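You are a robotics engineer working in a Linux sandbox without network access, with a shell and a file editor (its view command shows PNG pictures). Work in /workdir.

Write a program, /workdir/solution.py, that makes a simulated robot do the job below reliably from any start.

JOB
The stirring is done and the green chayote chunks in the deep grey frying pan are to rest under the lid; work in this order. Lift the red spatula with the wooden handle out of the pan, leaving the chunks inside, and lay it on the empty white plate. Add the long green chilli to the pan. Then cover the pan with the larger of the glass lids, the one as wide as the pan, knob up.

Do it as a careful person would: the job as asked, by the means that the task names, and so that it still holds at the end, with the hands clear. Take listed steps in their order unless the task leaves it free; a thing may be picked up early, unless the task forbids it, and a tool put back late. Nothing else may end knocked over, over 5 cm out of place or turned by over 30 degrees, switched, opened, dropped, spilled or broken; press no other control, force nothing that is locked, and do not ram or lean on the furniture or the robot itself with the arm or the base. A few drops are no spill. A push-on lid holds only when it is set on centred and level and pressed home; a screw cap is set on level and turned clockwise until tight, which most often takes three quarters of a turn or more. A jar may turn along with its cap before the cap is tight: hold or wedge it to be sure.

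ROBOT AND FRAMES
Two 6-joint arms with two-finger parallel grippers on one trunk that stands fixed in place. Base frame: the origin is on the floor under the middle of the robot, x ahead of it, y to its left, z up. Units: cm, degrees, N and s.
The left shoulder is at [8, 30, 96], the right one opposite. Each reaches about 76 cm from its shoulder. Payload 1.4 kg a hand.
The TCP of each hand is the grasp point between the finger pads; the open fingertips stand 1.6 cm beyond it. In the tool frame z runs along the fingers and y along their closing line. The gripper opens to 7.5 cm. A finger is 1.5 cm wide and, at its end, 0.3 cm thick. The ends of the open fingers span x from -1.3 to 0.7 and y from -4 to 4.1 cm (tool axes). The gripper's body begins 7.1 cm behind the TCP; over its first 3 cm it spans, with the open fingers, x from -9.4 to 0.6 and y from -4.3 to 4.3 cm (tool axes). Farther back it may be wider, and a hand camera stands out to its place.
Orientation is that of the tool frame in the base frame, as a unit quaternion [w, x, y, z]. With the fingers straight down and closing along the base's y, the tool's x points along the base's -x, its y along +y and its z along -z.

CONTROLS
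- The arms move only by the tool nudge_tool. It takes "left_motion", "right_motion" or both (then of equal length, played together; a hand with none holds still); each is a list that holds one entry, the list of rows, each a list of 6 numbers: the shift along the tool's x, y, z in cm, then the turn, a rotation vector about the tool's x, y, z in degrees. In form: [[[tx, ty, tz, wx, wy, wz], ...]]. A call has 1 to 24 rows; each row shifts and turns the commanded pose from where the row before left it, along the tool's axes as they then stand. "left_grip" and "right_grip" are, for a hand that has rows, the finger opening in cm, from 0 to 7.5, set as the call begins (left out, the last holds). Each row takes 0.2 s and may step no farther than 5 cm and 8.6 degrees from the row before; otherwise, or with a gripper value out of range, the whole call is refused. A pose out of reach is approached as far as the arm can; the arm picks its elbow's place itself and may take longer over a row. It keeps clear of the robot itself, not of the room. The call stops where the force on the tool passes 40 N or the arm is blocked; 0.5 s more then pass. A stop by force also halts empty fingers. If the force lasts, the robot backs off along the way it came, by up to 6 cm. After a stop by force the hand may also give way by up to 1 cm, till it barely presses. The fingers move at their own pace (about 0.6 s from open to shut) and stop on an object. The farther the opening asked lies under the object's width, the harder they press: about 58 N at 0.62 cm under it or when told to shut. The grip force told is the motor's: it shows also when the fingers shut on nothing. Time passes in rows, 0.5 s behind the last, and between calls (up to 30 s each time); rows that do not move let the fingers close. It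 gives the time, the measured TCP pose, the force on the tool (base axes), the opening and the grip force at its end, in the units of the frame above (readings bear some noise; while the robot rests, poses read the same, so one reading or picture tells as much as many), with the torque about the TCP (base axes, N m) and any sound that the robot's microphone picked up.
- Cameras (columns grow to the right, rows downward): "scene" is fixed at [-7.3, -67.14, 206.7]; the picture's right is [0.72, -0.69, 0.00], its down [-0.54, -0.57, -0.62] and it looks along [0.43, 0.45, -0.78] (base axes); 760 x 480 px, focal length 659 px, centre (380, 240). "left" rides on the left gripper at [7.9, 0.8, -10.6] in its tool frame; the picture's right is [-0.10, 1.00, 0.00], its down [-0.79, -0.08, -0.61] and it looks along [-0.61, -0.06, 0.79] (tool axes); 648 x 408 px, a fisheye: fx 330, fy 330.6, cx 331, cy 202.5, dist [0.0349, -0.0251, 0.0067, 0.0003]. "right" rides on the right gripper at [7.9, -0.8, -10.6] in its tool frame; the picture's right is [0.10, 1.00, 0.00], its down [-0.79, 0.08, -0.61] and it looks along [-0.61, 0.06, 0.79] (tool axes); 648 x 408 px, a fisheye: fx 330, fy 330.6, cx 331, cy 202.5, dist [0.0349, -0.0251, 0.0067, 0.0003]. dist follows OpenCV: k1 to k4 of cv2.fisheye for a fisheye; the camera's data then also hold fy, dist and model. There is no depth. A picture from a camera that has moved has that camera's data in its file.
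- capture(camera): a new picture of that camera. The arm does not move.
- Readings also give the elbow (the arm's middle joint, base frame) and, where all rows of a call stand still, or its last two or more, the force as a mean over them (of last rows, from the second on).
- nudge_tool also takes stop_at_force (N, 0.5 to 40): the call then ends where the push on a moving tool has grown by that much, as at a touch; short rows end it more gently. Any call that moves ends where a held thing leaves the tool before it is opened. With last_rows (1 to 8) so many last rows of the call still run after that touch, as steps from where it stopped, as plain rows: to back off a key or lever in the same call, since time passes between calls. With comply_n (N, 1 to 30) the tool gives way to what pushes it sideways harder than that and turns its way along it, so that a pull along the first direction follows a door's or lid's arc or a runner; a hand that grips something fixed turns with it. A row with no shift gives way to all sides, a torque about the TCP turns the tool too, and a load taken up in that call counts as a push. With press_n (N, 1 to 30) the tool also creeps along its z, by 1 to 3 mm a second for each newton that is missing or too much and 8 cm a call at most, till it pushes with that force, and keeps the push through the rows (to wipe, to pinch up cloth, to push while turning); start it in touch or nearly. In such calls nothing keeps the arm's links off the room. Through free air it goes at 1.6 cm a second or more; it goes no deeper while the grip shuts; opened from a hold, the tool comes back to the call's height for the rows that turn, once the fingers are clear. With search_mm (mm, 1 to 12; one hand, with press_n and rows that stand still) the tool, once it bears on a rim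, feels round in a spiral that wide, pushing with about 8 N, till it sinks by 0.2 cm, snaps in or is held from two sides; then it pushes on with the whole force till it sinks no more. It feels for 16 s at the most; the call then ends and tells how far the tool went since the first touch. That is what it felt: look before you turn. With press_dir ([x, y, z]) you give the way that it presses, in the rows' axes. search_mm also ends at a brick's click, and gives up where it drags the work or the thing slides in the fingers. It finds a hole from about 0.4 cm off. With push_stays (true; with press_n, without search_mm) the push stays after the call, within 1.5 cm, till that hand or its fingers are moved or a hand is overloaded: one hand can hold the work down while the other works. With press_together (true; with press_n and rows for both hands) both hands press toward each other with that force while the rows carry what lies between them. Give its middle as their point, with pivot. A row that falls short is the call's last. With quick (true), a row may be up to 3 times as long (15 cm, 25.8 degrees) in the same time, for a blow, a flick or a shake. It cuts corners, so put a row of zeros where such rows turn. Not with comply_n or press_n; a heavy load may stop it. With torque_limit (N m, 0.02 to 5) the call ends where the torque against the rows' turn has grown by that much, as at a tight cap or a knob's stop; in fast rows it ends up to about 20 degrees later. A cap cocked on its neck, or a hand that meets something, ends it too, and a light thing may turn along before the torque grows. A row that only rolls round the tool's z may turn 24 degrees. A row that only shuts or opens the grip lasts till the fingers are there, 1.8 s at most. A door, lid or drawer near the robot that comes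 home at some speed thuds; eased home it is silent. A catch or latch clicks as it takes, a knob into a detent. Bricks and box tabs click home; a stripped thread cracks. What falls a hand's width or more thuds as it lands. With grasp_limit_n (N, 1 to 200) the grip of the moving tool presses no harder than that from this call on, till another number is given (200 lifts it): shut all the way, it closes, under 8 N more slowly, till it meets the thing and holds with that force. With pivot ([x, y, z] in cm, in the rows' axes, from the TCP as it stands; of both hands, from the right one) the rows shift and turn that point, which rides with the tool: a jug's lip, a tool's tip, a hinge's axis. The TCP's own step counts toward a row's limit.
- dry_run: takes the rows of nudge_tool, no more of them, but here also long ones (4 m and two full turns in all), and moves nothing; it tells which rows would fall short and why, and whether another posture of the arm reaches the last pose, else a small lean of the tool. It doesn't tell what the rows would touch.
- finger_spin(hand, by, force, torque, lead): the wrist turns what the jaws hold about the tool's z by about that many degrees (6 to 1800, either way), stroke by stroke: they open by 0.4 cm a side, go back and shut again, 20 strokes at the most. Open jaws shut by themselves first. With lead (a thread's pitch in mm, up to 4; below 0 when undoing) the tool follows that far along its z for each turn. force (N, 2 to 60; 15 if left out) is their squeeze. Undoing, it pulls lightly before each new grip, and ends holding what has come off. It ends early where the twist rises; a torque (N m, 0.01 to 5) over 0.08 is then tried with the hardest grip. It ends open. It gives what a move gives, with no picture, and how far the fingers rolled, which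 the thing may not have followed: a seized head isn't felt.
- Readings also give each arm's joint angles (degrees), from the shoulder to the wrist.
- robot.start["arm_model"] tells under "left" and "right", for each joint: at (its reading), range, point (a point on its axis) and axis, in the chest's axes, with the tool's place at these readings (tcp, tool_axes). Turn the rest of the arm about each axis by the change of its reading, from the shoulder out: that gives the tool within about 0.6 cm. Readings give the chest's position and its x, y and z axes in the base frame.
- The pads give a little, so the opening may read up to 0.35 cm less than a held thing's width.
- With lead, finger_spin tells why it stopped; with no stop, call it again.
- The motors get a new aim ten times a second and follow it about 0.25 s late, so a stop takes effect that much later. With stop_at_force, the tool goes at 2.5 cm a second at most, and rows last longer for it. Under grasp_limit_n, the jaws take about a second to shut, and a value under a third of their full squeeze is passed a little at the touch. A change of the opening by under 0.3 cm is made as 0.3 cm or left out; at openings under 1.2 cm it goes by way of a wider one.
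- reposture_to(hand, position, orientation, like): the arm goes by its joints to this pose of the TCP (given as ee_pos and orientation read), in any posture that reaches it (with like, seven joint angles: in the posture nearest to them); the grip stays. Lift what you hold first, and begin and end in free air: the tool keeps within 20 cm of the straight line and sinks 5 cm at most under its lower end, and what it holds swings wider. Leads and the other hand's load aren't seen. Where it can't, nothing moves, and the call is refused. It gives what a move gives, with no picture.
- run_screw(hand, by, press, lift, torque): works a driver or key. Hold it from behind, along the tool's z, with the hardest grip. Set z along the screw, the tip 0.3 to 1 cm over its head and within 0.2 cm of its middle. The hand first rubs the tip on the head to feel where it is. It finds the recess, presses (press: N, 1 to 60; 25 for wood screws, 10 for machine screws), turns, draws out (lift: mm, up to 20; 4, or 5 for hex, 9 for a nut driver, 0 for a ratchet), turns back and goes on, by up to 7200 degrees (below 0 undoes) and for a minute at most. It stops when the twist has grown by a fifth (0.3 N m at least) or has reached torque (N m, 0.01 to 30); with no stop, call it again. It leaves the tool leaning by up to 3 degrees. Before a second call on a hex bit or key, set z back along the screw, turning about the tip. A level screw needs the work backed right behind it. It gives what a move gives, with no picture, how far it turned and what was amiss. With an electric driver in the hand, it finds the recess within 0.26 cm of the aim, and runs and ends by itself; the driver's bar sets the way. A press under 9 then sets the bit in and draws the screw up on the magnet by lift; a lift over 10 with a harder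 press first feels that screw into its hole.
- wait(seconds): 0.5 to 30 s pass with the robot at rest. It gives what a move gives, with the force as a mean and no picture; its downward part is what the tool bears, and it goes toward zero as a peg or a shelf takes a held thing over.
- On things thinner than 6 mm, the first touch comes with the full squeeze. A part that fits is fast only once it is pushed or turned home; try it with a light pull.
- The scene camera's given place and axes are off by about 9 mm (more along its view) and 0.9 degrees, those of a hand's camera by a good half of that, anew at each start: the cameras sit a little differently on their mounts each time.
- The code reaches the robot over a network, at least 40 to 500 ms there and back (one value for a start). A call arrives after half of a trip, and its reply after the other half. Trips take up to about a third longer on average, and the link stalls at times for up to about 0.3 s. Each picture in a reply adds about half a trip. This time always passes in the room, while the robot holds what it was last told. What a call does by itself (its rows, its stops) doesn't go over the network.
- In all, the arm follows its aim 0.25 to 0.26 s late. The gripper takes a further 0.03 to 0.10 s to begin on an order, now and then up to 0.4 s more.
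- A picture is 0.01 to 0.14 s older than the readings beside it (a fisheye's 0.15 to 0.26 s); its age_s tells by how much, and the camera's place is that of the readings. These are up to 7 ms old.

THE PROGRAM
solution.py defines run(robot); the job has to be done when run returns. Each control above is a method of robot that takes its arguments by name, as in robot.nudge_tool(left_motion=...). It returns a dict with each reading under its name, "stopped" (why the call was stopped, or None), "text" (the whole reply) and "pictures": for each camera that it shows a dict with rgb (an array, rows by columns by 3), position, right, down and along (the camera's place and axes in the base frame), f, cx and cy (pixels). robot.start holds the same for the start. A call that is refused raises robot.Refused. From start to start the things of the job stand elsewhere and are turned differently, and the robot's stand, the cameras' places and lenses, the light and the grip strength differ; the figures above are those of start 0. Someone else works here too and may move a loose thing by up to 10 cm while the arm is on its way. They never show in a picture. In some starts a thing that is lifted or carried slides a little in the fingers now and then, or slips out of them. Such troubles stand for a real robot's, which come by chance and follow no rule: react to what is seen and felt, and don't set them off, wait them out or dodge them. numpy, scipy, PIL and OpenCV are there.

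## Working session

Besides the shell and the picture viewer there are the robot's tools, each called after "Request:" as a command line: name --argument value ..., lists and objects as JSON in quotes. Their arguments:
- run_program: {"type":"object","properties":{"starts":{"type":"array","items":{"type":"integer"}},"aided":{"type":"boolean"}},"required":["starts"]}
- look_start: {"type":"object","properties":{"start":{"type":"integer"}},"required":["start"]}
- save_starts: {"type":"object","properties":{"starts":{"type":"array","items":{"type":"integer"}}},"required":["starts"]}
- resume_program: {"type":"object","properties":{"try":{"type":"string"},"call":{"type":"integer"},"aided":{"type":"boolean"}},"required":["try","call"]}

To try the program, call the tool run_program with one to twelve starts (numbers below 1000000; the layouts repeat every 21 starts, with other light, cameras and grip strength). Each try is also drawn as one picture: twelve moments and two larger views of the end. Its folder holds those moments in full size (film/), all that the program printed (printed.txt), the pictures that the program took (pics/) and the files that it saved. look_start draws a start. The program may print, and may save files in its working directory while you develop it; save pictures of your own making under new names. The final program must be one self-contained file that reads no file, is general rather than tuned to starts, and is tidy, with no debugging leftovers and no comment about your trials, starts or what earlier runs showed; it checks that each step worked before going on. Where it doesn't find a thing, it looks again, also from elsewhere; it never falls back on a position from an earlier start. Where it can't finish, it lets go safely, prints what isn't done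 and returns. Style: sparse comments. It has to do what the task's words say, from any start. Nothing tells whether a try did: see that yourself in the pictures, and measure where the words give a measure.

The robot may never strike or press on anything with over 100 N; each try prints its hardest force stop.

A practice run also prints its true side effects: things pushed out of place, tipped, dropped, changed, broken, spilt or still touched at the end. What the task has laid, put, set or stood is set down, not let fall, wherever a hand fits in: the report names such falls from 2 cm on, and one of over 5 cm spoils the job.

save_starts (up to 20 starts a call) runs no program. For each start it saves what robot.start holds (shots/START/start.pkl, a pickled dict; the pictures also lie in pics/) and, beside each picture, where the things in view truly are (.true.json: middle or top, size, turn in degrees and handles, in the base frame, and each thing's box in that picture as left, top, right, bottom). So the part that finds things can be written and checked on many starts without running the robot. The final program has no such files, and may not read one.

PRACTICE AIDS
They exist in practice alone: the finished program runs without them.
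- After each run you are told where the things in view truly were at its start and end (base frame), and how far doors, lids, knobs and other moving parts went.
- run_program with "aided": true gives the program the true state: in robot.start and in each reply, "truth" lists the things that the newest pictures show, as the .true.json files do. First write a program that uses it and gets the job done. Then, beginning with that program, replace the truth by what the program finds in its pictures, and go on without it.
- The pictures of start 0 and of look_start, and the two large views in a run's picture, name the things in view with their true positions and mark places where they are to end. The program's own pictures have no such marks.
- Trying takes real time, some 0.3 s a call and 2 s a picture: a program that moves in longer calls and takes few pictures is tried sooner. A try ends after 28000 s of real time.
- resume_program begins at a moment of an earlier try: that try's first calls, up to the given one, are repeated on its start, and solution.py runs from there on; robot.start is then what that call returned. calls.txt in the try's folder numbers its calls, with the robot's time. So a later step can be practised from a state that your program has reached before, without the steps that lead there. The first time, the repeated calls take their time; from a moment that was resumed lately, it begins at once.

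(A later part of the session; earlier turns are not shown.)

Request:
run_program --starts '[21073,44468,69964,94661,123978,155647,189038,231081,273166,315293,357234]'

```text
start 21073: the program ran to its end; ended at 361 s after 192 calls; force stops 0; side effects: none; picture: runs/020_start21073/film.png
truly, at the start (base frame, cm): red silicone spatula middle [52.9, 5.3, 97.0], turned -90.0 degrees; side plate middle [57.3, -36.6, 91.0], turned -170.0 degrees; chilli middle [50.0, -17.0, 91.1], turned 0.0 degrees; deep frying pan middle [60.7, 7.4, 95.1], turned 35.0 degrees; glass pan lid middle [54.0, 35.0, 93.7], turned -90.0 degrees; chayote chunk middle [48.0, 11.4, 92.1], turned 172.0 degrees; chayote chunk middle [46.9, 9.1, 92.3], turned 171.0 degrees; chayote chunk middle [52.1, 12.9, 92.0], turned 171.0 degrees; chayote chunk middle [45.5, 6.8, 91.9], turned 171.0 degrees; chayote chunk middle [50.2, 10.1, 92.4], turned 171.0 degrees; chayote chunk middle [42.7, 4.2, 92.0], turned 171.0 degrees; chayote chunk middle [44.1, 4.9, 92.1], turned 172.0 degrees; chayote chunk middle [46.9, -6.6, 92.1], turned 172.0 degrees; chayote chunk middle [48.8, 6.1, 92.2], turned 171.0 degrees; chayote chunk middle [46.8, 4.7, 91.8], turned 171.0 degrees; chayote chunk middle [42.3, 1.4, 92.0], turned 174.0 degrees
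truly, at the end (base frame, cm): red silicone spatula middle [59.4, -38.0, 92.6], turned 151.0 degrees; side plate middle [57.3, -36.6, 91.0], turned -170.0 degrees; chilli middle [48.6, 1.1, 92.7], turned 55.0 degrees; deep frying pan middle [60.8, 7.3, 95.1], turned 35.0 degrees; glass pan lid middle [53.0, 1.9, 101.2], turned -127.0 degrees; chayote chunk middle [48.1, 11.4, 92.0], turned 172.0 degrees; chayote chunk middle [47.0, 9.1, 92.2], turned 171.0 degrees; chayote chunk middle [52.2, 12.8, 91.9], turned 171.0 degrees; chayote chunk middle [45.6, 6.8, 91.9], turned 171.0 degrees; chayote chunk middle [42.7, 4.2, 91.9], turned 170.0 degrees; chayote chunk middle [46.9, -6.6, 92.1], turned 172.0 degrees; chayote chunk middle [50.2, 10.1, 92.3], turned 171.0 degrees; chayote chunk middle [44.1, 4.9, 92.1], turned 172.0 degrees; chayote chunk middle [43.3, -2.8, 92.4], turned 173.0 degrees; chayote chunk middle [45.5, -3.9, 91.7], turned 171.0 degrees; chayote chunk middle [42.3, 1.5, 92.0], turned 174.0 degrees
truly, parts that move: middle burner knob turns from 0 (shut) to 170 (open) degrees: 0 at the start, 0 to 0 on the way, 0 at the end; left burner knob turns from 0 (shut) to 170 (open) degrees: 0 at the start, 0 to 0 on the way, 0 at the end; kitchen scale tare button slides from 0 (shut) to 2 (open) mm: -0 at the start, -0 to -0 on the way, -0 at the end
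The spatula is on the plate, the chilli is in the pan and the lid is on.

start 44468: the program ran to its end; ended at 341 s after 185 calls; force stops 0; side effects: none; picture: runs/020_start44468/film.png
truly, at the start (base frame, cm): red silicone spatula middle [57.9, 5.3, 97.0], turned -90.0 degrees; side plate middle [62.2, -39.7, 91.0], turned -103.0 degrees; chilli middle [55.0, -17.0, 91.1], turned 0.0 degrees; deep frying pan middle [65.7, 7.4, 95.1], turned 35.0 degrees; glass pan lid middle [59.0, 35.0, 93.7], turned -90.0 degrees; chayote chunk middle [53.0, 11.4, 92.1], turned 172.0 degrees; chayote chunk middle [57.1, 12.9, 92.0], turned 171.0 degrees; chayote chunk middle [51.9, 9.1, 92.3], turned 171.0 degrees; chayote chunk middle [55.2, 10.1, 92.4], turned 171.0 degrees; chayote chunk middle [50.5, 6.8, 91.9], turned 171.0 degrees; chayote chunk middle [49.1, 4.9, 92.1], turned 172.0 degrees; chayote chunk middle [47.7, 4.2, 92.0], turned 171.0 degrees; chayote chunk middle [59.3, 11.9, 91.9], turned 172.0 degrees; chayote chunk middle [51.9, -6.6, 92.1], turned 172.0 degrees; chayote chunk middle [53.8, 6.1, 92.2], turned 171.0 degrees; chayote chunk middle [51.8, 4.7, 91.8], turned 171.0 degrees
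truly, at the end (base frame, cm): red silicone spatula middle [64.8, -40.9, 92.6], turned 163.0 degrees; side plate middle [62.2, -39.7, 91.0], turned -103.0 degrees; chilli middle [52.2, -1.5, 93.9], turned 86.0 degrees; deep frying pan middle [65.8, 7.3, 95.1], turned 35.0 degrees; glass pan lid middle [58.0, 1.9, 101.2], turned -124.0 degrees; chayote chunk middle [53.1, 11.4, 92.0], turned 172.0 degrees; chayote chunk middle [52.0, 9.1, 92.2], turned 171.0 degrees; chayote chunk middle [50.6, 6.8, 91.9], turned 171.0 degrees; chayote chunk middle [47.7, 4.2, 91.9], turned 171.0 degrees; chayote chunk middle [51.9, -6.6, 92.1], turned 172.0 degrees; chayote chunk middle [49.1, 4.9, 92.1], turned 172.0 degrees
truly, parts that move: middle burner knob turns from 0 (shut) to 170 (open) degrees: 0 at the start, 0 to 0 on the way, 0 at the end; left burner knob turns from 0 (shut) to 170 (open) degrees: 0 at the start, 0 to 0 on the way, 0 at the end; right burner knob turns from 0 (shut) to 170 (open) degrees: 0 at the start, 0 to 0 on the way, 0 at the end; kitchen scale tare button slides from 0 (shut) to 2 (open) mm: -0 at the start, -0 to -0 on the way, -0 at the end
The spatula is on the plate, the chilli is in the pan and the lid is on.

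start 69964: the program ran to its end; ended at 405 s after 186 calls; force stops 0; side effects: none; picture: runs/020_start69964/film.png
truly, at the start (base frame, cm): red silicone spatula middle [47.9, 5.3, 97.0], turned -90.0 degrees; side plate middle [48.6, -37.9, 91.0], turned 58.0 degrees; chilli middle [45.0, -17.0, 91.1], turned 0.0 degrees; deep frying pan middle [55.7, 7.4, 95.1], turned 35.0 degrees; glass pan lid middle [49.0, 35.0, 93.7], turned -90.0 degrees; chayote chunk middle [43.0, 11.4, 92.1], turned 172.0 degrees; chayote chunk middle [41.9, 9.1, 92.3], turned 171.0 degrees; chayote chunk middle [40.5, 6.8, 91.9], turned 171.0 degrees; chayote chunk middle [47.1, 12.9, 92.0], turned 171.0 degrees; chayote chunk middle [45.2, 10.1, 92.4], turned 171.0 degrees; chayote chunk middle [37.7, 4.2, 92.0], turned 171.0 degrees; chayote chunk middle [39.1, 4.9, 92.1], turned 172.0 degrees; chayote chunk middle [43.8, 6.1, 92.2], turned 171.0 degrees; chayote chunk middle [41.8, 4.7, 91.8], turned 171.0 degrees; chayote chunk middle [49.3, 11.9, 91.9], turned 172.0 degrees; chayote chunk middle [37.3, 1.4, 92.0], turned 174.0 degrees
truly, at the end (base frame, cm): red silicone spatula middle [51.1, -39.3, 92.6], turned 151.0 degrees; side plate middle [48.6, -37.9, 91.0], turned 58.0 degrees; chilli middle [44.5, 1.1, 94.0], turned 32.0 degrees; deep frying pan middle [55.8, 7.3, 95.1], turned 35.0 degrees; glass pan lid middle [47.7, 2.0, 101.6], turned -130.0 degrees; chayote chunk middle [43.1, 11.4, 92.0], turned 172.0 degrees; chayote chunk middle [42.0, 9.1, 92.2], turned 171.0 degrees; chayote chunk middle [47.2, 12.8, 91.9], turned 171.0 degrees; chayote chunk middle [45.2, 10.1, 92.3], turned 171.0 degrees; chayote chunk middle [40.6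, 6.8, 91.9], turned 171.0 degrees; chayote chunk middle [41.9, -6.6, 92.1], turned 172.0 degrees; chayote chunk middle [39.1, 4.9, 92.1], turned 172.0 degrees; chayote chunk middle [37.7, 4.2, 91.9], turned 171.0 degrees; chayote chunk middle [49.4, 11.9, 91.9], turned 172.0 degrees; chayote chunk middle [43.8, 6.1, 92.2], turned 171.0 degrees; chayote chunk middle [46.7, -7.8, 92.2], turned 170.0 degrees
truly, parts that move: middle burner knob turns from 0 (shut) to 170 (open) degrees: 0 at the start, 0 to 0 on the way, 0 at the end; left burner knob turns from 0 (shut) to 170 (open) degrees: 0 at the start, 0 to 0 on the way, 0 at the end; right burner knob turns from 0 (shut) to 170 (open) degrees: 0 at the start, 0 to 0 on the way, 0 at the end; kitchen scale tare button slides from 0 (shut) to 2 (open) mm: -0 at the start, -0 to -0 on the way, -0 at the end
The spatula is on the plate, the chilli is in the pan and the lid is on.

start 94661: the program ran to its end; ended at 342 s after 184 calls; force stops 0; side effects: none; picture: runs/020_start94661/film.png
truly, at the start (base frame, cm): red silicone spatula middle [52.9, 0.3, 97.0], turned -90.0 degrees; side plate middle [55.2, -45.0, 91.0], turned -71.0 degrees; chilli middle [50.0, -22.0, 91.1], turned 0.0 degrees; deep frying pan middle [60.7, 2.4, 95.1], turned 35.0 degrees; glass pan lid middle [54.0, 30.0, 93.7], turned -90.0 degrees; chayote chunk middle [46.9, -11.6, 92.1], turned 172.0 degrees; chayote chunk middle [43.2, -7.8, 92.4], turned 173.0 degrees; chayote chunk middle [49.0, -8.9, 91.7], turned 173.0 degrees; chayote chunk middle [48.3, -7.0, 91.7], turned 171.0 degrees; chayote chunk middle [45.8, -4.8, 91.7], turned 172.0 degrees; chayote chunk middle [42.3, -3.6, 92.0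], turned 174.0 degrees; chayote chunk middle [48.0, 6.4, 92.1], turned 172.0 degrees; chayote chunk middle [52.1, 7.9, 92.0], turned 171.0 degrees; chayote chunk middle [46.9, 4.1, 92.3], turned 171.0 degrees; chayote chunk middle [45.7, -2.2, 92.1], turned 174.0 degrees; chayote chunk middle [50.5, -5.4, 91.9], turned 171.0 degrees
truly, at the end (base frame, cm): red silicone spatula middle [57.7, -46.0, 92.6], turned 161.0 degrees; side plate middle [55.2, -45.0, 91.0], turned -71.0 degrees; chilli middle [52.1, -3.5, 94.3], turned 30.0 degrees; deep frying pan middle [60.8, 2.3, 95.1], turned 35.0 degrees; glass pan lid middle [53.0, -3.1, 101.2], turned -125.0 degrees; chayote chunk middle [46.9, -11.6, 92.1], turned 172.0 degrees; chayote chunk middle [43.2, -7.8, 92.4], turned 173.0 degrees; chayote chunk middle [45.6, -8.9, 91.7], turned 171.0 degrees; chayote chunk middle [51.6, -12.8, 92.2], turned 169.0 degrees; chayote chunk middle [49.0, -8.9, 91.7], turned 173.0 degrees; chayote chunk middle [42.3, -3.6, 92.0], turned 174.0 degrees; chayote chunk middle [54.4, -13.1, 91.9], turned 166.0 degrees; chayote chunk middle [45.8, -4.8, 91.7], turned 172.0 degrees; chayote chunk middle [48.2, -7.0, 91.7], turned 171.0 degrees; chayote chunk middle [51.8, -9.7, 91.8], turned 172.0 degrees; chayote chunk middle [53.4, -8.2, 93.6], turned 85.0 degrees
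truly, parts that move: middle burner knob turns from 0 (shut) to 170 (open) degrees: 0 at the start, 0 to 0 on the way, 0 at the end; left burner knob turns from 0 (shut) to 170 (open) degrees: 0 at the start, 0 to 0 on the way, 0 at the end; right burner knob turns from 0 (shut) to 170 (open) degrees: 0 at the start, 0 to 0 on the way, 0 at the end; kitchen scale tare button slides from 0 (shut) to 2 (open) mm: -0 at the start, -0 to -0 on the way, -0 at the end
The spatula is on the plate, the chilli is in the pan and the lid is on.

start 123978: the program ran to its end; ended at 344 s after 184 calls; force stops 0; side effects: none; picture: runs/020_start123978/film.png
truly, at the start (base frame, cm): red silicone spatula middle [52.9, 5.3, 97.0], turned -90.0 degrees; side plate middle [55.3, -40.5, 91.0], turned 138.0 degrees; chilli middle [50.0, -17.0, 91.1], turned 0.0 degrees; deep frying pan middle [60.7, 7.4, 95.1], turned 35.0 degrees; glass pan lid middle [54.0, 35.0, 93.7], turned -90.0 degrees; chayote chunk middle [48.0, 11.4, 92.1], turned 172.0 degrees; chayote chunk middle [46.9, 9.1, 92.3], turned 171.0 degrees; chayote chunk middle [52.1, 12.9, 92.0], turned 171.0 degrees; chayote chunk middle [45.5, 6.8, 91.9], turned 171.0 degrees; chayote chunk middle [50.2, 10.1, 92.4], turned 171.0 degrees; chayote chunk middle [42.7, 4.2, 92.0], turned 171.0 degrees; chayote chunk middle [44.1, 4.9, 92.1], turned 172.0 degrees; chayote chunk middle [46.9, -6.6, 92.1], turned 172.0 degrees; chayote chunk middle [45.5, -3.9, 91.7], turned 171.0 degrees; chayote chunk middle [48.8, 6.1, 92.2], turned 171.0 degrees; chayote chunk middle [54.3, 11.9, 91.9], turned 172.0 degrees
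truly, at the end (base frame, cm): red silicone spatula middle [58.2, -41.5, 92.6], turned 162.0 degrees; side plate middle [55.3, -40.5, 91.0], turned 138.0 degrees; chilli middle [48.3, 0.7, 93.6], turned 19.0 degrees; deep frying pan middle [60.8, 7.3, 95.1], turned 35.0 degrees; glass pan lid middle [53.0, 1.9, 101.2], turned -126.0 degrees; chayote chunk middle [48.1, 11.4, 92.0], turned 172.0 degrees; chayote chunk middle [47.0, 9.1, 92.2], turned 171.0 degrees; chayote chunk middle [45.6, 6.8, 91.9], turned 171.0 degrees; chayote chunk middle [52.2, 12.8, 91.9], turned 171.0 degrees; chayote chunk middle [46.9, -6.6, 92.1], turned 172.0 degrees; chayote chunk middle [42.7, 4.2, 91.9], turned 170.0 degrees; chayote chunk middle [44.1, 4.9, 92.1], turned 172.0 degrees; chayote chunk middle [50.2, 10.1, 92.3], turned 171.0 degrees; chayote chunk middle [43.2, -2.8, 92.4], turned 173.0 degrees; chayote chunk middle [45.6, -3.9, 91.7], turned 171.0 degrees; chayote chunk middle [51.6, -7.8, 92.2], turned 170.0 degrees
truly, parts that move: middle burner knob turns from 0 (shut) to 170 (open) degrees: 0 at the start, 0 to 0 on the way, 0 at the end; left burner knob turns from 0 (shut) to 170 (open) degrees: 0 at the start, 0 to 0 on the way, 0 at the end; right burner knob turns from 0 (shut) to 170 (open) degrees: 0 at the start, 0 to 0 on the way, 0 at the end; kitchen scale tare button slides from 0 (shut) to 2 (open) mm: -0 at the start, -0 to -0 on the way, -0 at the end
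The spatula is on the plate, the chilli is in the pan and the lid is on.

start 155647: the program ran to its end; ended at 394 s after 184 calls; force stops 0; side effects: none; picture: runs/020_start155647/film.png
truly, at the start (base frame, cm): red silicone spatula middle [47.9, 5.3, 97.0], turned -90.0 degrees; side plate middle [47.3, -42.3, 91.0], turned 114.0 degrees; chilli middle [45.0, -17.0, 91.1], turned 0.0 degrees; deep frying pan middle [55.7, 7.4, 95.1], turned 35.0 degrees; glass pan lid middle [49.0, 35.0, 93.7], turned -90.0 degrees; chayote chunk middle [43.0, 11.4, 92.1], turned 172.0 degrees; chayote chunk middle [41.9, 9.1, 92.3], turned 171.0 degrees; chayote chunk middle [40.5, 6.8, 91.9], turned 171.0 degrees; chayote chunk middle [47.1, 12.9, 92.0], turned 171.0 degrees; chayote chunk middle [45.2, 10.1, 92.4], turned 171.0 degrees; chayote chunk middle [39.1, 4.9, 92.1], turned 172.0 degrees; chayote chunk middle [37.7, 4.2, 92.0], turned 171.0 degrees; chayote chunk middle [45.0, 7.2, 91.5], turned 171.0 degrees; chayote chunk middle [43.8, 6.1, 92.2], turned 171.0 degrees; chayote chunk middle [41.8, 4.7, 91.8], turned 171.0 degrees; chayote chunk middle [49.3, 11.9, 91.9], turned 172.0 degrees
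truly, at the end (base frame, cm): red silicone spatula middle [48.8, -45.2, 92.6], turned 121.0 degrees; side plate middle [47.3, -42.3, 91.0], turned 114.0 degrees; chilli middle [45.4, 1.8, 93.0], turned 4.0 degrees; deep frying pan middle [55.8, 7.3, 95.1], turned 35.0 degrees; glass pan lid middle [47.7, 1.6, 101.6], turned -132.0 degrees; chayote chunk middle [43.1, 11.4, 92.0], turned 172.0 degrees; chayote chunk middle [42.0, 9.1, 92.2], turned 171.0 degrees; chayote chunk middle [47.2, 12.8, 91.9], turned 171.0 degrees; chayote chunk middle [40.6, 6.8, 91.9], turned 171.0 degrees; chayote chunk middle [45.3, 10.1, 92.3], turned 171.0 degrees; chayote chunk middle [39.2, 5.0, 92.1], turned 172.0 degrees; chayote chunk middle [37.8, 4.3, 91.9], turned 170.0 degrees; chayote chunk middle [49.5, 11.9, 91.9], turned 172.0 degrees; chayote chunk middle [45.1, 7.1, 91.5], turned 171.0 degrees; chayote chunk middle [43.9, 6.1, 92.2], turned 171.0 degrees; chayote chunk middle [41.9, -6.6, 92.1], turned 172.0 degrees
truly, parts that move: middle burner knob turns from 0 (shut) to 170 (open) degrees: 0 at the start, 0 to 0 on the way, 0 at the end; left burner knob turns from 0 (shut) to 170 (open) degrees: 0 at the start, 0 to 0 on the way, 0 at the end; right burner knob turns from 0 (shut) to 170 (open) degrees: 0 at the start, 0 to 0 on the way, 0 at the end; kitchen scale tare button slides from 0 (shut) to 2 (open) mm: -0 at the start, -0 to -0 on the way, -0 at the end
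The spatula is on the plate, the chilli is in the pan and the lid is on.

start 189038: the program ran to its end; ended at 373 s after 200 calls; force stops 0; side effects: none; picture: runs/020_start189038/film.png
truly, at the start (base frame, cm): red silicone spatula middle [47.9, 5.3, 97.0], turned -90.0 degrees; side plate middle [49.5, -42.8, 91.0], turned 41.0 degrees; chilli middle [45.0, -17.0, 91.1], turned 0.0 degrees; deep frying pan middle [55.7, 7.4, 95.1], turned 35.0 degrees; glass pan lid middle [49.0, 35.0, 93.7], turned -90.0 degrees; chayote chunk middle [43.0, 11.4, 92.1], turned 172.0 degrees; chayote chunk middle [41.9, 9.1, 92.3], turned 171.0 degrees; chayote chunk middle [40.5, 6.8, 91.9], turned 171.0 degrees; chayote chunk middle [47.1, 12.9, 92.0], turned 171.0 degrees; chayote chunk middle [45.2, 10.1, 92.4], turned 171.0 degrees; chayote chunk middle [37.7, 4.2, 92.0], turned 171.0 degrees; chayote chunk middle [39.1, 4.9, 92.1], turned 172.0 degrees; chayote chunk middle [43.8, 6.1, 92.2], turned 171.0 degrees; chayote chunk middle [41.8, 4.7, 91.8], turned 171.0 degrees; chayote chunk middle [49.3, 11.9, 91.9], turned 172.0 degrees; chayote chunk middle [37.3, 1.4, 92.0], turned 174.0 degrees
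truly, at the end (base frame, cm): red silicone spatula middle [51.9, -43.9, 92.6], turned 161.0 degrees; side plate middle [49.5, -42.8, 91.0], turned 41.0 degrees; chilli middle [43.1, 1.7, 92.4], turned 51.0 degrees; deep frying pan middle [55.8, 7.3, 95.1], turned 35.0 degrees; glass pan lid middle [47.9, 1.7, 101.6], turned -127.0 degrees; chayote chunk middle [43.1, 11.4, 92.0], turned 172.0 degrees; chayote chunk middle [42.0, 9.1, 92.2], turned 171.0 degrees; chayote chunk middle [47.2, 12.8, 91.9], turned 171.0 degrees; chayote chunk middle [41.9, -6.6, 92.1], turned 172.0 degrees; chayote chunk middle [40.6, 6.8, 91.9], turned 171.0 degrees; chayote chunk middle [45.2, 10.1, 92.3], turned 171.0 degrees; chayote chunk middle [39.1, 5.0, 92.1], turned 172.0 degrees; chayote chunk middle [37.7, 4.2, 91.9], turned 170.0 degrees; chayote chunk middle [46.6, -7.8, 92.2], turned 169.0 degrees; chayote chunk middle [40.5, -3.9, 91.7], turned 171.0 degrees; chayote chunk middle [38.2, -2.8, 92.4], turned 173.0 degrees
truly, parts that move: middle burner knob turns from 0 (shut) to 170 (open) degrees: 0 at the start, 0 to 0 on the way, 0 at the end; left burner knob turns from 0 (shut) to 170 (open) degrees: 0 at the start, 0 to 0 on the way, 0 at the end; right burner knob turns from 0 (shut) to 170 (open) degrees: 0 at the start, 0 to 0 on the way, 0 at the end; kitchen scale tare button slides from 0 (shut) to 2 (open) mm: -0 at the start, -0 to -0 on the way, -0 at the end
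The spatula is on the plate, the chilli is in the pan and the lid is on.

start 231081: the program ran to its end; ended at 336 s after 185 calls; force stops 0; side effects: none; picture: runs/020_start231081/film.png
truly, at the start (base frame, cm): red silicone spatula middle [52.9, 10.3, 97.0], turned -90.0 degrees; side plate middle [52.0, -36.4, 91.0], turned 36.0 degrees; chilli middle [50.0, -12.0, 91.1], turned 0.0 degrees; deep frying pan middle [60.7, 12.4, 95.1], turned 35.0 degrees; glass pan lid middle [54.0, 40.0, 93.7], turned -90.0 degrees; chayote chunk middle [48.0, 16.4, 92.1], turned 172.0 degrees; chayote chunk middle [46.9, 14.1, 92.3], turned 171.0 degrees; chayote chunk middle [45.5, 11.8, 91.9], turned 171.0 degrees; chayote chunk middle [44.1, 9.9, 92.1], turned 172.0 degrees; chayote chunk middle [52.1, 17.9, 92.0], turned 171.0 degrees; chayote chunk middle [50.2, 15.1, 92.4], turned 171.0 degrees; chayote chunk middle [46.8, 9.7, 91.8], turned 171.0 degrees; chayote chunk middle [42.3, 6.4, 92.0], turned 174.0 degrees; chayote chunk middle [48.8, 11.1, 92.2], turned 171.0 degrees; chayote chunk middle [45.7, 7.8, 92.1], turned 174.0 degrees; chayote chunk middle [52.5, 12.9, 92.6], turned 171.0 degrees
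truly, at the end (base frame, cm): red silicone spatula middle [54.7, -37.8, 92.6], turned 152.0 degrees; side plate middle [52.0, -36.4, 91.0], turned 36.0 degrees; chilli middle [48.3, 2.2, 94.2], turned 96.0 degrees; deep frying pan middle [60.8, 12.3, 95.1], turned 35.0 degrees; glass pan lid middle [52.8, 6.8, 101.6], turned -128.0 degrees; chayote chunk middle [48.0, 16.4, 92.0], turned 172.0 degrees; chayote chunk middle [46.9, 14.1, 92.2], turned 171.0 degrees; chayote chunk middle [45.6, 11.8, 91.9], turned 171.0 degrees; chayote chunk middle [42.7, 9.2, 91.9], turned 171.0 degrees; chayote chunk middle [44.1, 9.9, 92.1], turned 172.0 degrees; chayote chunk middle [52.2, 17.9, 92.0], turned 171.0 degrees; chayote chunk middle [50.2, 15.1, 92.3], turned 171.0 degrees; chayote chunk middle [42.3, 6.4, 92.0], turned 174.0 degrees; chayote chunk middle [46.9, 9.6, 91.8], turned 171.0 degrees; chayote chunk middle [48.8, 11.1, 92.2], turned 171.0 degrees; chayote chunk middle [45.7, 7.8, 92.1], turned 174.0 degrees
truly, parts that move: middle burner knob turns from 0 (shut) to 170 (open) degrees: 0 at the start, 0 to 0 on the way, 0 at the end; left burner knob turns from 0 (shut) to 170 (open) degrees: 0 at the start, 0 to 0 on the way, 0 at the end; right burner knob turns from 0 (shut) to 170 (open) degrees: 0 at the start, 0 to 0 on the way, 0 at the end; kitchen scale tare button slides from 0 (shut) to 2 (open) mm: -0 at the start, -0 to -0 on the way, -0 at the end
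The spatula is on the plate, the chilli is in the pan and the lid is on.

start 273166: the program ran to its end; ended at 344 s after 183 calls; force stops 0; side effects: none; picture: runs/020_start273166/film.png
truly, at the start (base frame, cm): red silicone spatula middle [52.9, 10.3, 97.0], turned -90.0 degrees; side plate middle [57.5, -32.0, 91.0], turned -79.0 degrees; chilli middle [50.0, -12.0, 91.1], turned 0.0 degrees; deep frying pan middle [60.7, 12.4, 95.1], turned 35.0 degrees; glass pan lid middle [54.0, 40.0, 93.7], turned -90.0 degrees; chayote chunk middle [48.0, 16.4, 92.1], turned 172.0 degrees; chayote chunk middle [46.9, 14.1, 92.3], turned 171.0 degrees; chayote chunk middle [45.5, 11.8, 91.9], turned 171.0 degrees; chayote chunk middle [42.7, 9.2, 92.0], turned 171.0 degrees; chayote chunk middle [44.1, 9.9, 92.1], turned 172.0 degrees; chayote chunk middle [52.1, 17.9, 92.0], turned 171.0 degrees; chayote chunk middle [50.2, 15.1, 92.4], turned 171.0 degrees; chayote chunk middle [46.8, 9.7, 91.8], turned 171.0 degrees; chayote chunk middle [42.3, 6.4, 92.0], turned 174.0 degrees; chayote chunk middle [48.8, 11.1, 92.2], turned 171.0 degrees; chayote chunk middle [45.7, 7.8, 92.1], turned 174.0 degrees
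truly, at the end (base frame, cm): red silicone spatula middle [60.0, -31.1, 92.6], turned -165.0 degrees; side plate middle [57.5, -32.0, 91.0], turned -79.0 degrees; chilli middle [48.4, 4.0, 93.9], turned -7.0 degrees; deep frying pan middle [60.8, 12.3, 95.1], turned 35.0 degrees; glass pan lid middle [52.9, 7.0, 101.2], turned -128.0 degrees; chayote chunk middle [48.0, 16.4, 92.0], turned 172.0 degrees; chayote chunk middle [47.0, 14.1, 92.2], turned 171.0 degrees; chayote chunk middle [45.6, 11.8, 91.9], turned 171.0 degrees; chayote chunk middle [42.7, 9.2, 91.9], turned 171.0 degrees; chayote chunk middle [44.1, 9.9, 92.1], turned 172.0 degrees; chayote chunk middle [52.2, 17.8, 91.9], turned 171.0 degrees; chayote chunk middle [50.2, 15.1, 92.3], turned 171.0 degrees; chayote chunk middle [42.3, 6.4, 92.0], turned 174.0 degrees; chayote chunk middle [46.9, 9.6, 91.8], turned 171.0 degrees; chayote chunk middle [48.8, 11.1, 92.2], turned 171.0 degrees; chayote chunk middle [45.8, 7.8, 92.1], turned 174.0 degrees
truly, parts that move: middle burner knob turns from 0 (shut) to 170 (open) degrees: 0 at the start, 0 to 0 on the way, 0 at the end; left burner knob turns from 0 (shut) to 170 (open) degrees: 0 at the start, 0 to 0 on the way, 0 at the end; kitchen scale tare button slides from 0 (shut) to 2 (open) mm: -0 at the start, -0 to -0 on the way, -0 at the end
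The spatula is on the plate, the chilli is in the pan and the lid is on.

start 315293: the program ran to its end; ended at 343 s after 188 calls; force stops 0; side effects: none; picture: runs/020_start315293/film.png
truly, at the start (base frame, cm): red silicone spatula middle [57.9, 10.3, 97.0], turned -90.0 degrees; side plate middle [58.9, -29.3, 91.0], turned 16.0 degrees; chilli middle [55.0, -12.0, 91.1], turned 0.0 degrees; deep frying pan middle [65.7, 12.4, 95.1], turned 35.0 degrees; glass pan lid middle [59.0, 40.0, 93.7], turned -90.0 degrees; chayote chunk middle [53.0, 16.4, 92.1], turned 172.0 degrees; chayote chunk middle [51.9, 14.1, 92.3], turned 171.0 degrees; chayote chunk middle [50.5, 11.8, 91.9], turned 171.0 degrees; chayote chunk middle [57.1, 17.9, 92.0], turned 171.0 degrees; chayote chunk middle [55.2, 15.1, 92.4], turned 171.0 degrees; chayote chunk middle [47.7, 9.2, 92.0], turned 171.0 degrees; chayote chunk middle [49.1, 9.9, 92.1], turned 172.0 degrees; chayote chunk middle [53.8, 11.1, 92.2], turned 171.0 degrees; chayote chunk middle [51.8, 9.7, 91.8], turned 171.0 degrees; chayote chunk middle [47.3, 6.4, 92.0], turned 174.0 degrees; chayote chunk middle [50.7, 7.8, 92.1], turned 174.0 degrees
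truly, at the end (base frame, cm): red silicone spatula middle [58.6, -26.7, 92.6], turned -114.0 degrees; side plate middle [58.9, -29.3, 91.0], turned 16.0 degrees; chilli middle [52.5, 3.2, 94.0], turned 89.0 degrees; deep frying pan middle [65.8, 12.3, 95.1], turned 35.0 degrees; glass pan lid middle [58.0, 7.0, 101.2], turned -125.0 degrees; chayote chunk middle [47.7, 9.2, 91.9], turned 171.0 degrees; chayote chunk middle [53.0, 16.4, 92.0], turned 172.0 degrees; chayote chunk middle [52.0, 14.1, 92.2], turned 171.0 degrees; chayote chunk middle [50.6, 11.8, 91.9], turned 171.0 degrees; chayote chunk middle [49.1, 9.9, 92.1], turned 172.0 degrees; chayote chunk middle [47.3, 6.4, 92.0], turned 174.0 degrees; chayote chunk middle [57.2, 17.8, 91.9], turned 171.0 degrees; chayote chunk middle [55.2, 15.1, 92.3], turned 171.0 degrees; chayote chunk middle [51.9, 9.6, 91.8], turned 171.0 degrees; chayote chunk middle [53.8, 11.1, 92.2], turned 171.0 degrees; chayote chunk middle [50.8, 7.9, 92.1], turned 174.0 degrees
truly, parts that move: middle burner knob turns from 0 (shut) to 170 (open) degrees: 0 at the start, 0 to 0 on the way, 0 at the end; left burner knob turns from 0 (shut) to 170 (open) degrees: 0 at the start, 0 to 0 on the way, 0 at the end; kitchen scale tare button slides from 0 (shut) to 2 (open) mm: -0 at the start, -0 to -0 on the way, -0 at the end
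The spatula is on the plate, the chilli is in the pan and the lid is on.

start 357234: the program ran to its end; ended at 323 s after 188 calls; force stops 0; side effects: none; picture: runs/020_start357234/film.png
truly, at the start (base frame, cm): red silicone spatula middle [57.9, 0.3, 97.0], turned -90.0 degrees; side plate middle [57.1, -40.2, 91.0], turned 37.0 degrees; chilli middle [55.0, -22.0, 91.1], turned 0.0 degrees; deep frying pan middle [65.7, 2.4, 95.1], turned 35.0 degrees; glass pan lid middle [59.0, 30.0, 93.7], turned -90.0 degrees; chayote chunk middle [51.9, -11.6, 92.1], turned 172.0 degrees; chayote chunk middle [48.2, -7.8, 92.4], turned 173.0 degrees; chayote chunk middle [54.0, -8.9, 91.7], turned 173.0 degrees; chayote chunk middle [53.3, -7.0, 91.7], turned 171.0 degrees; chayote chunk middle [50.8, -4.8, 91.7], turned 172.0 degrees; chayote chunk middle [47.3, -3.6, 92.0], turned 174.0 degrees; chayote chunk middle [53.0, 6.4, 92.1], turned 172.0 degrees; chayote chunk middle [57.1, 7.9, 92.0], turned 171.0 degrees; chayote chunk middle [62.1, -12.5, 92.4], turned 173.0 degrees; chayote chunk middle [51.9, 4.1, 92.3], turned 171.0 degrees; chayote chunk middle [55.5, -5.4, 91.9], turned 171.0 degrees
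truly, at the end (base frame, cm): red silicone spatula middle [59.9, -40.5, 92.6], turned 172.0 degrees; side plate middle [57.1, -40.2, 91.0], turned 37.0 degrees; chilli middle [53.3, -4.8, 94.3], turned -3.0 degrees; deep frying pan middle [65.8, 2.1, 95.1], turned 34.0 degrees; glass pan lid middle [57.7, -2.7, 101.6], turned -122.0 degrees; chayote chunk middle [51.8, -11.7, 92.1], turned 172.0 degrees; chayote chunk middle [48.2, -7.9, 92.4], turned 172.0 degrees; chayote chunk middle [50.5, -9.0, 91.7], turned 171.0 degrees
truly, parts that move: middle burner knob turns from 0 (shut) to 170 (open) degrees: 0 at the start, 0 to 0 on the way, 0 at the end; left burner knob turns from 0 (shut) to 170 (open) degrees: 0 at the start, 0 to 0 on the way, 0 at the end; kitchen scale tare button slides from 0 (shut) to 2 (open) mm: -0 at the start, -0 to -0 on the way, -0 at the end
The spatula is on the plate, the chilli is in the pan and the lid is on.
```

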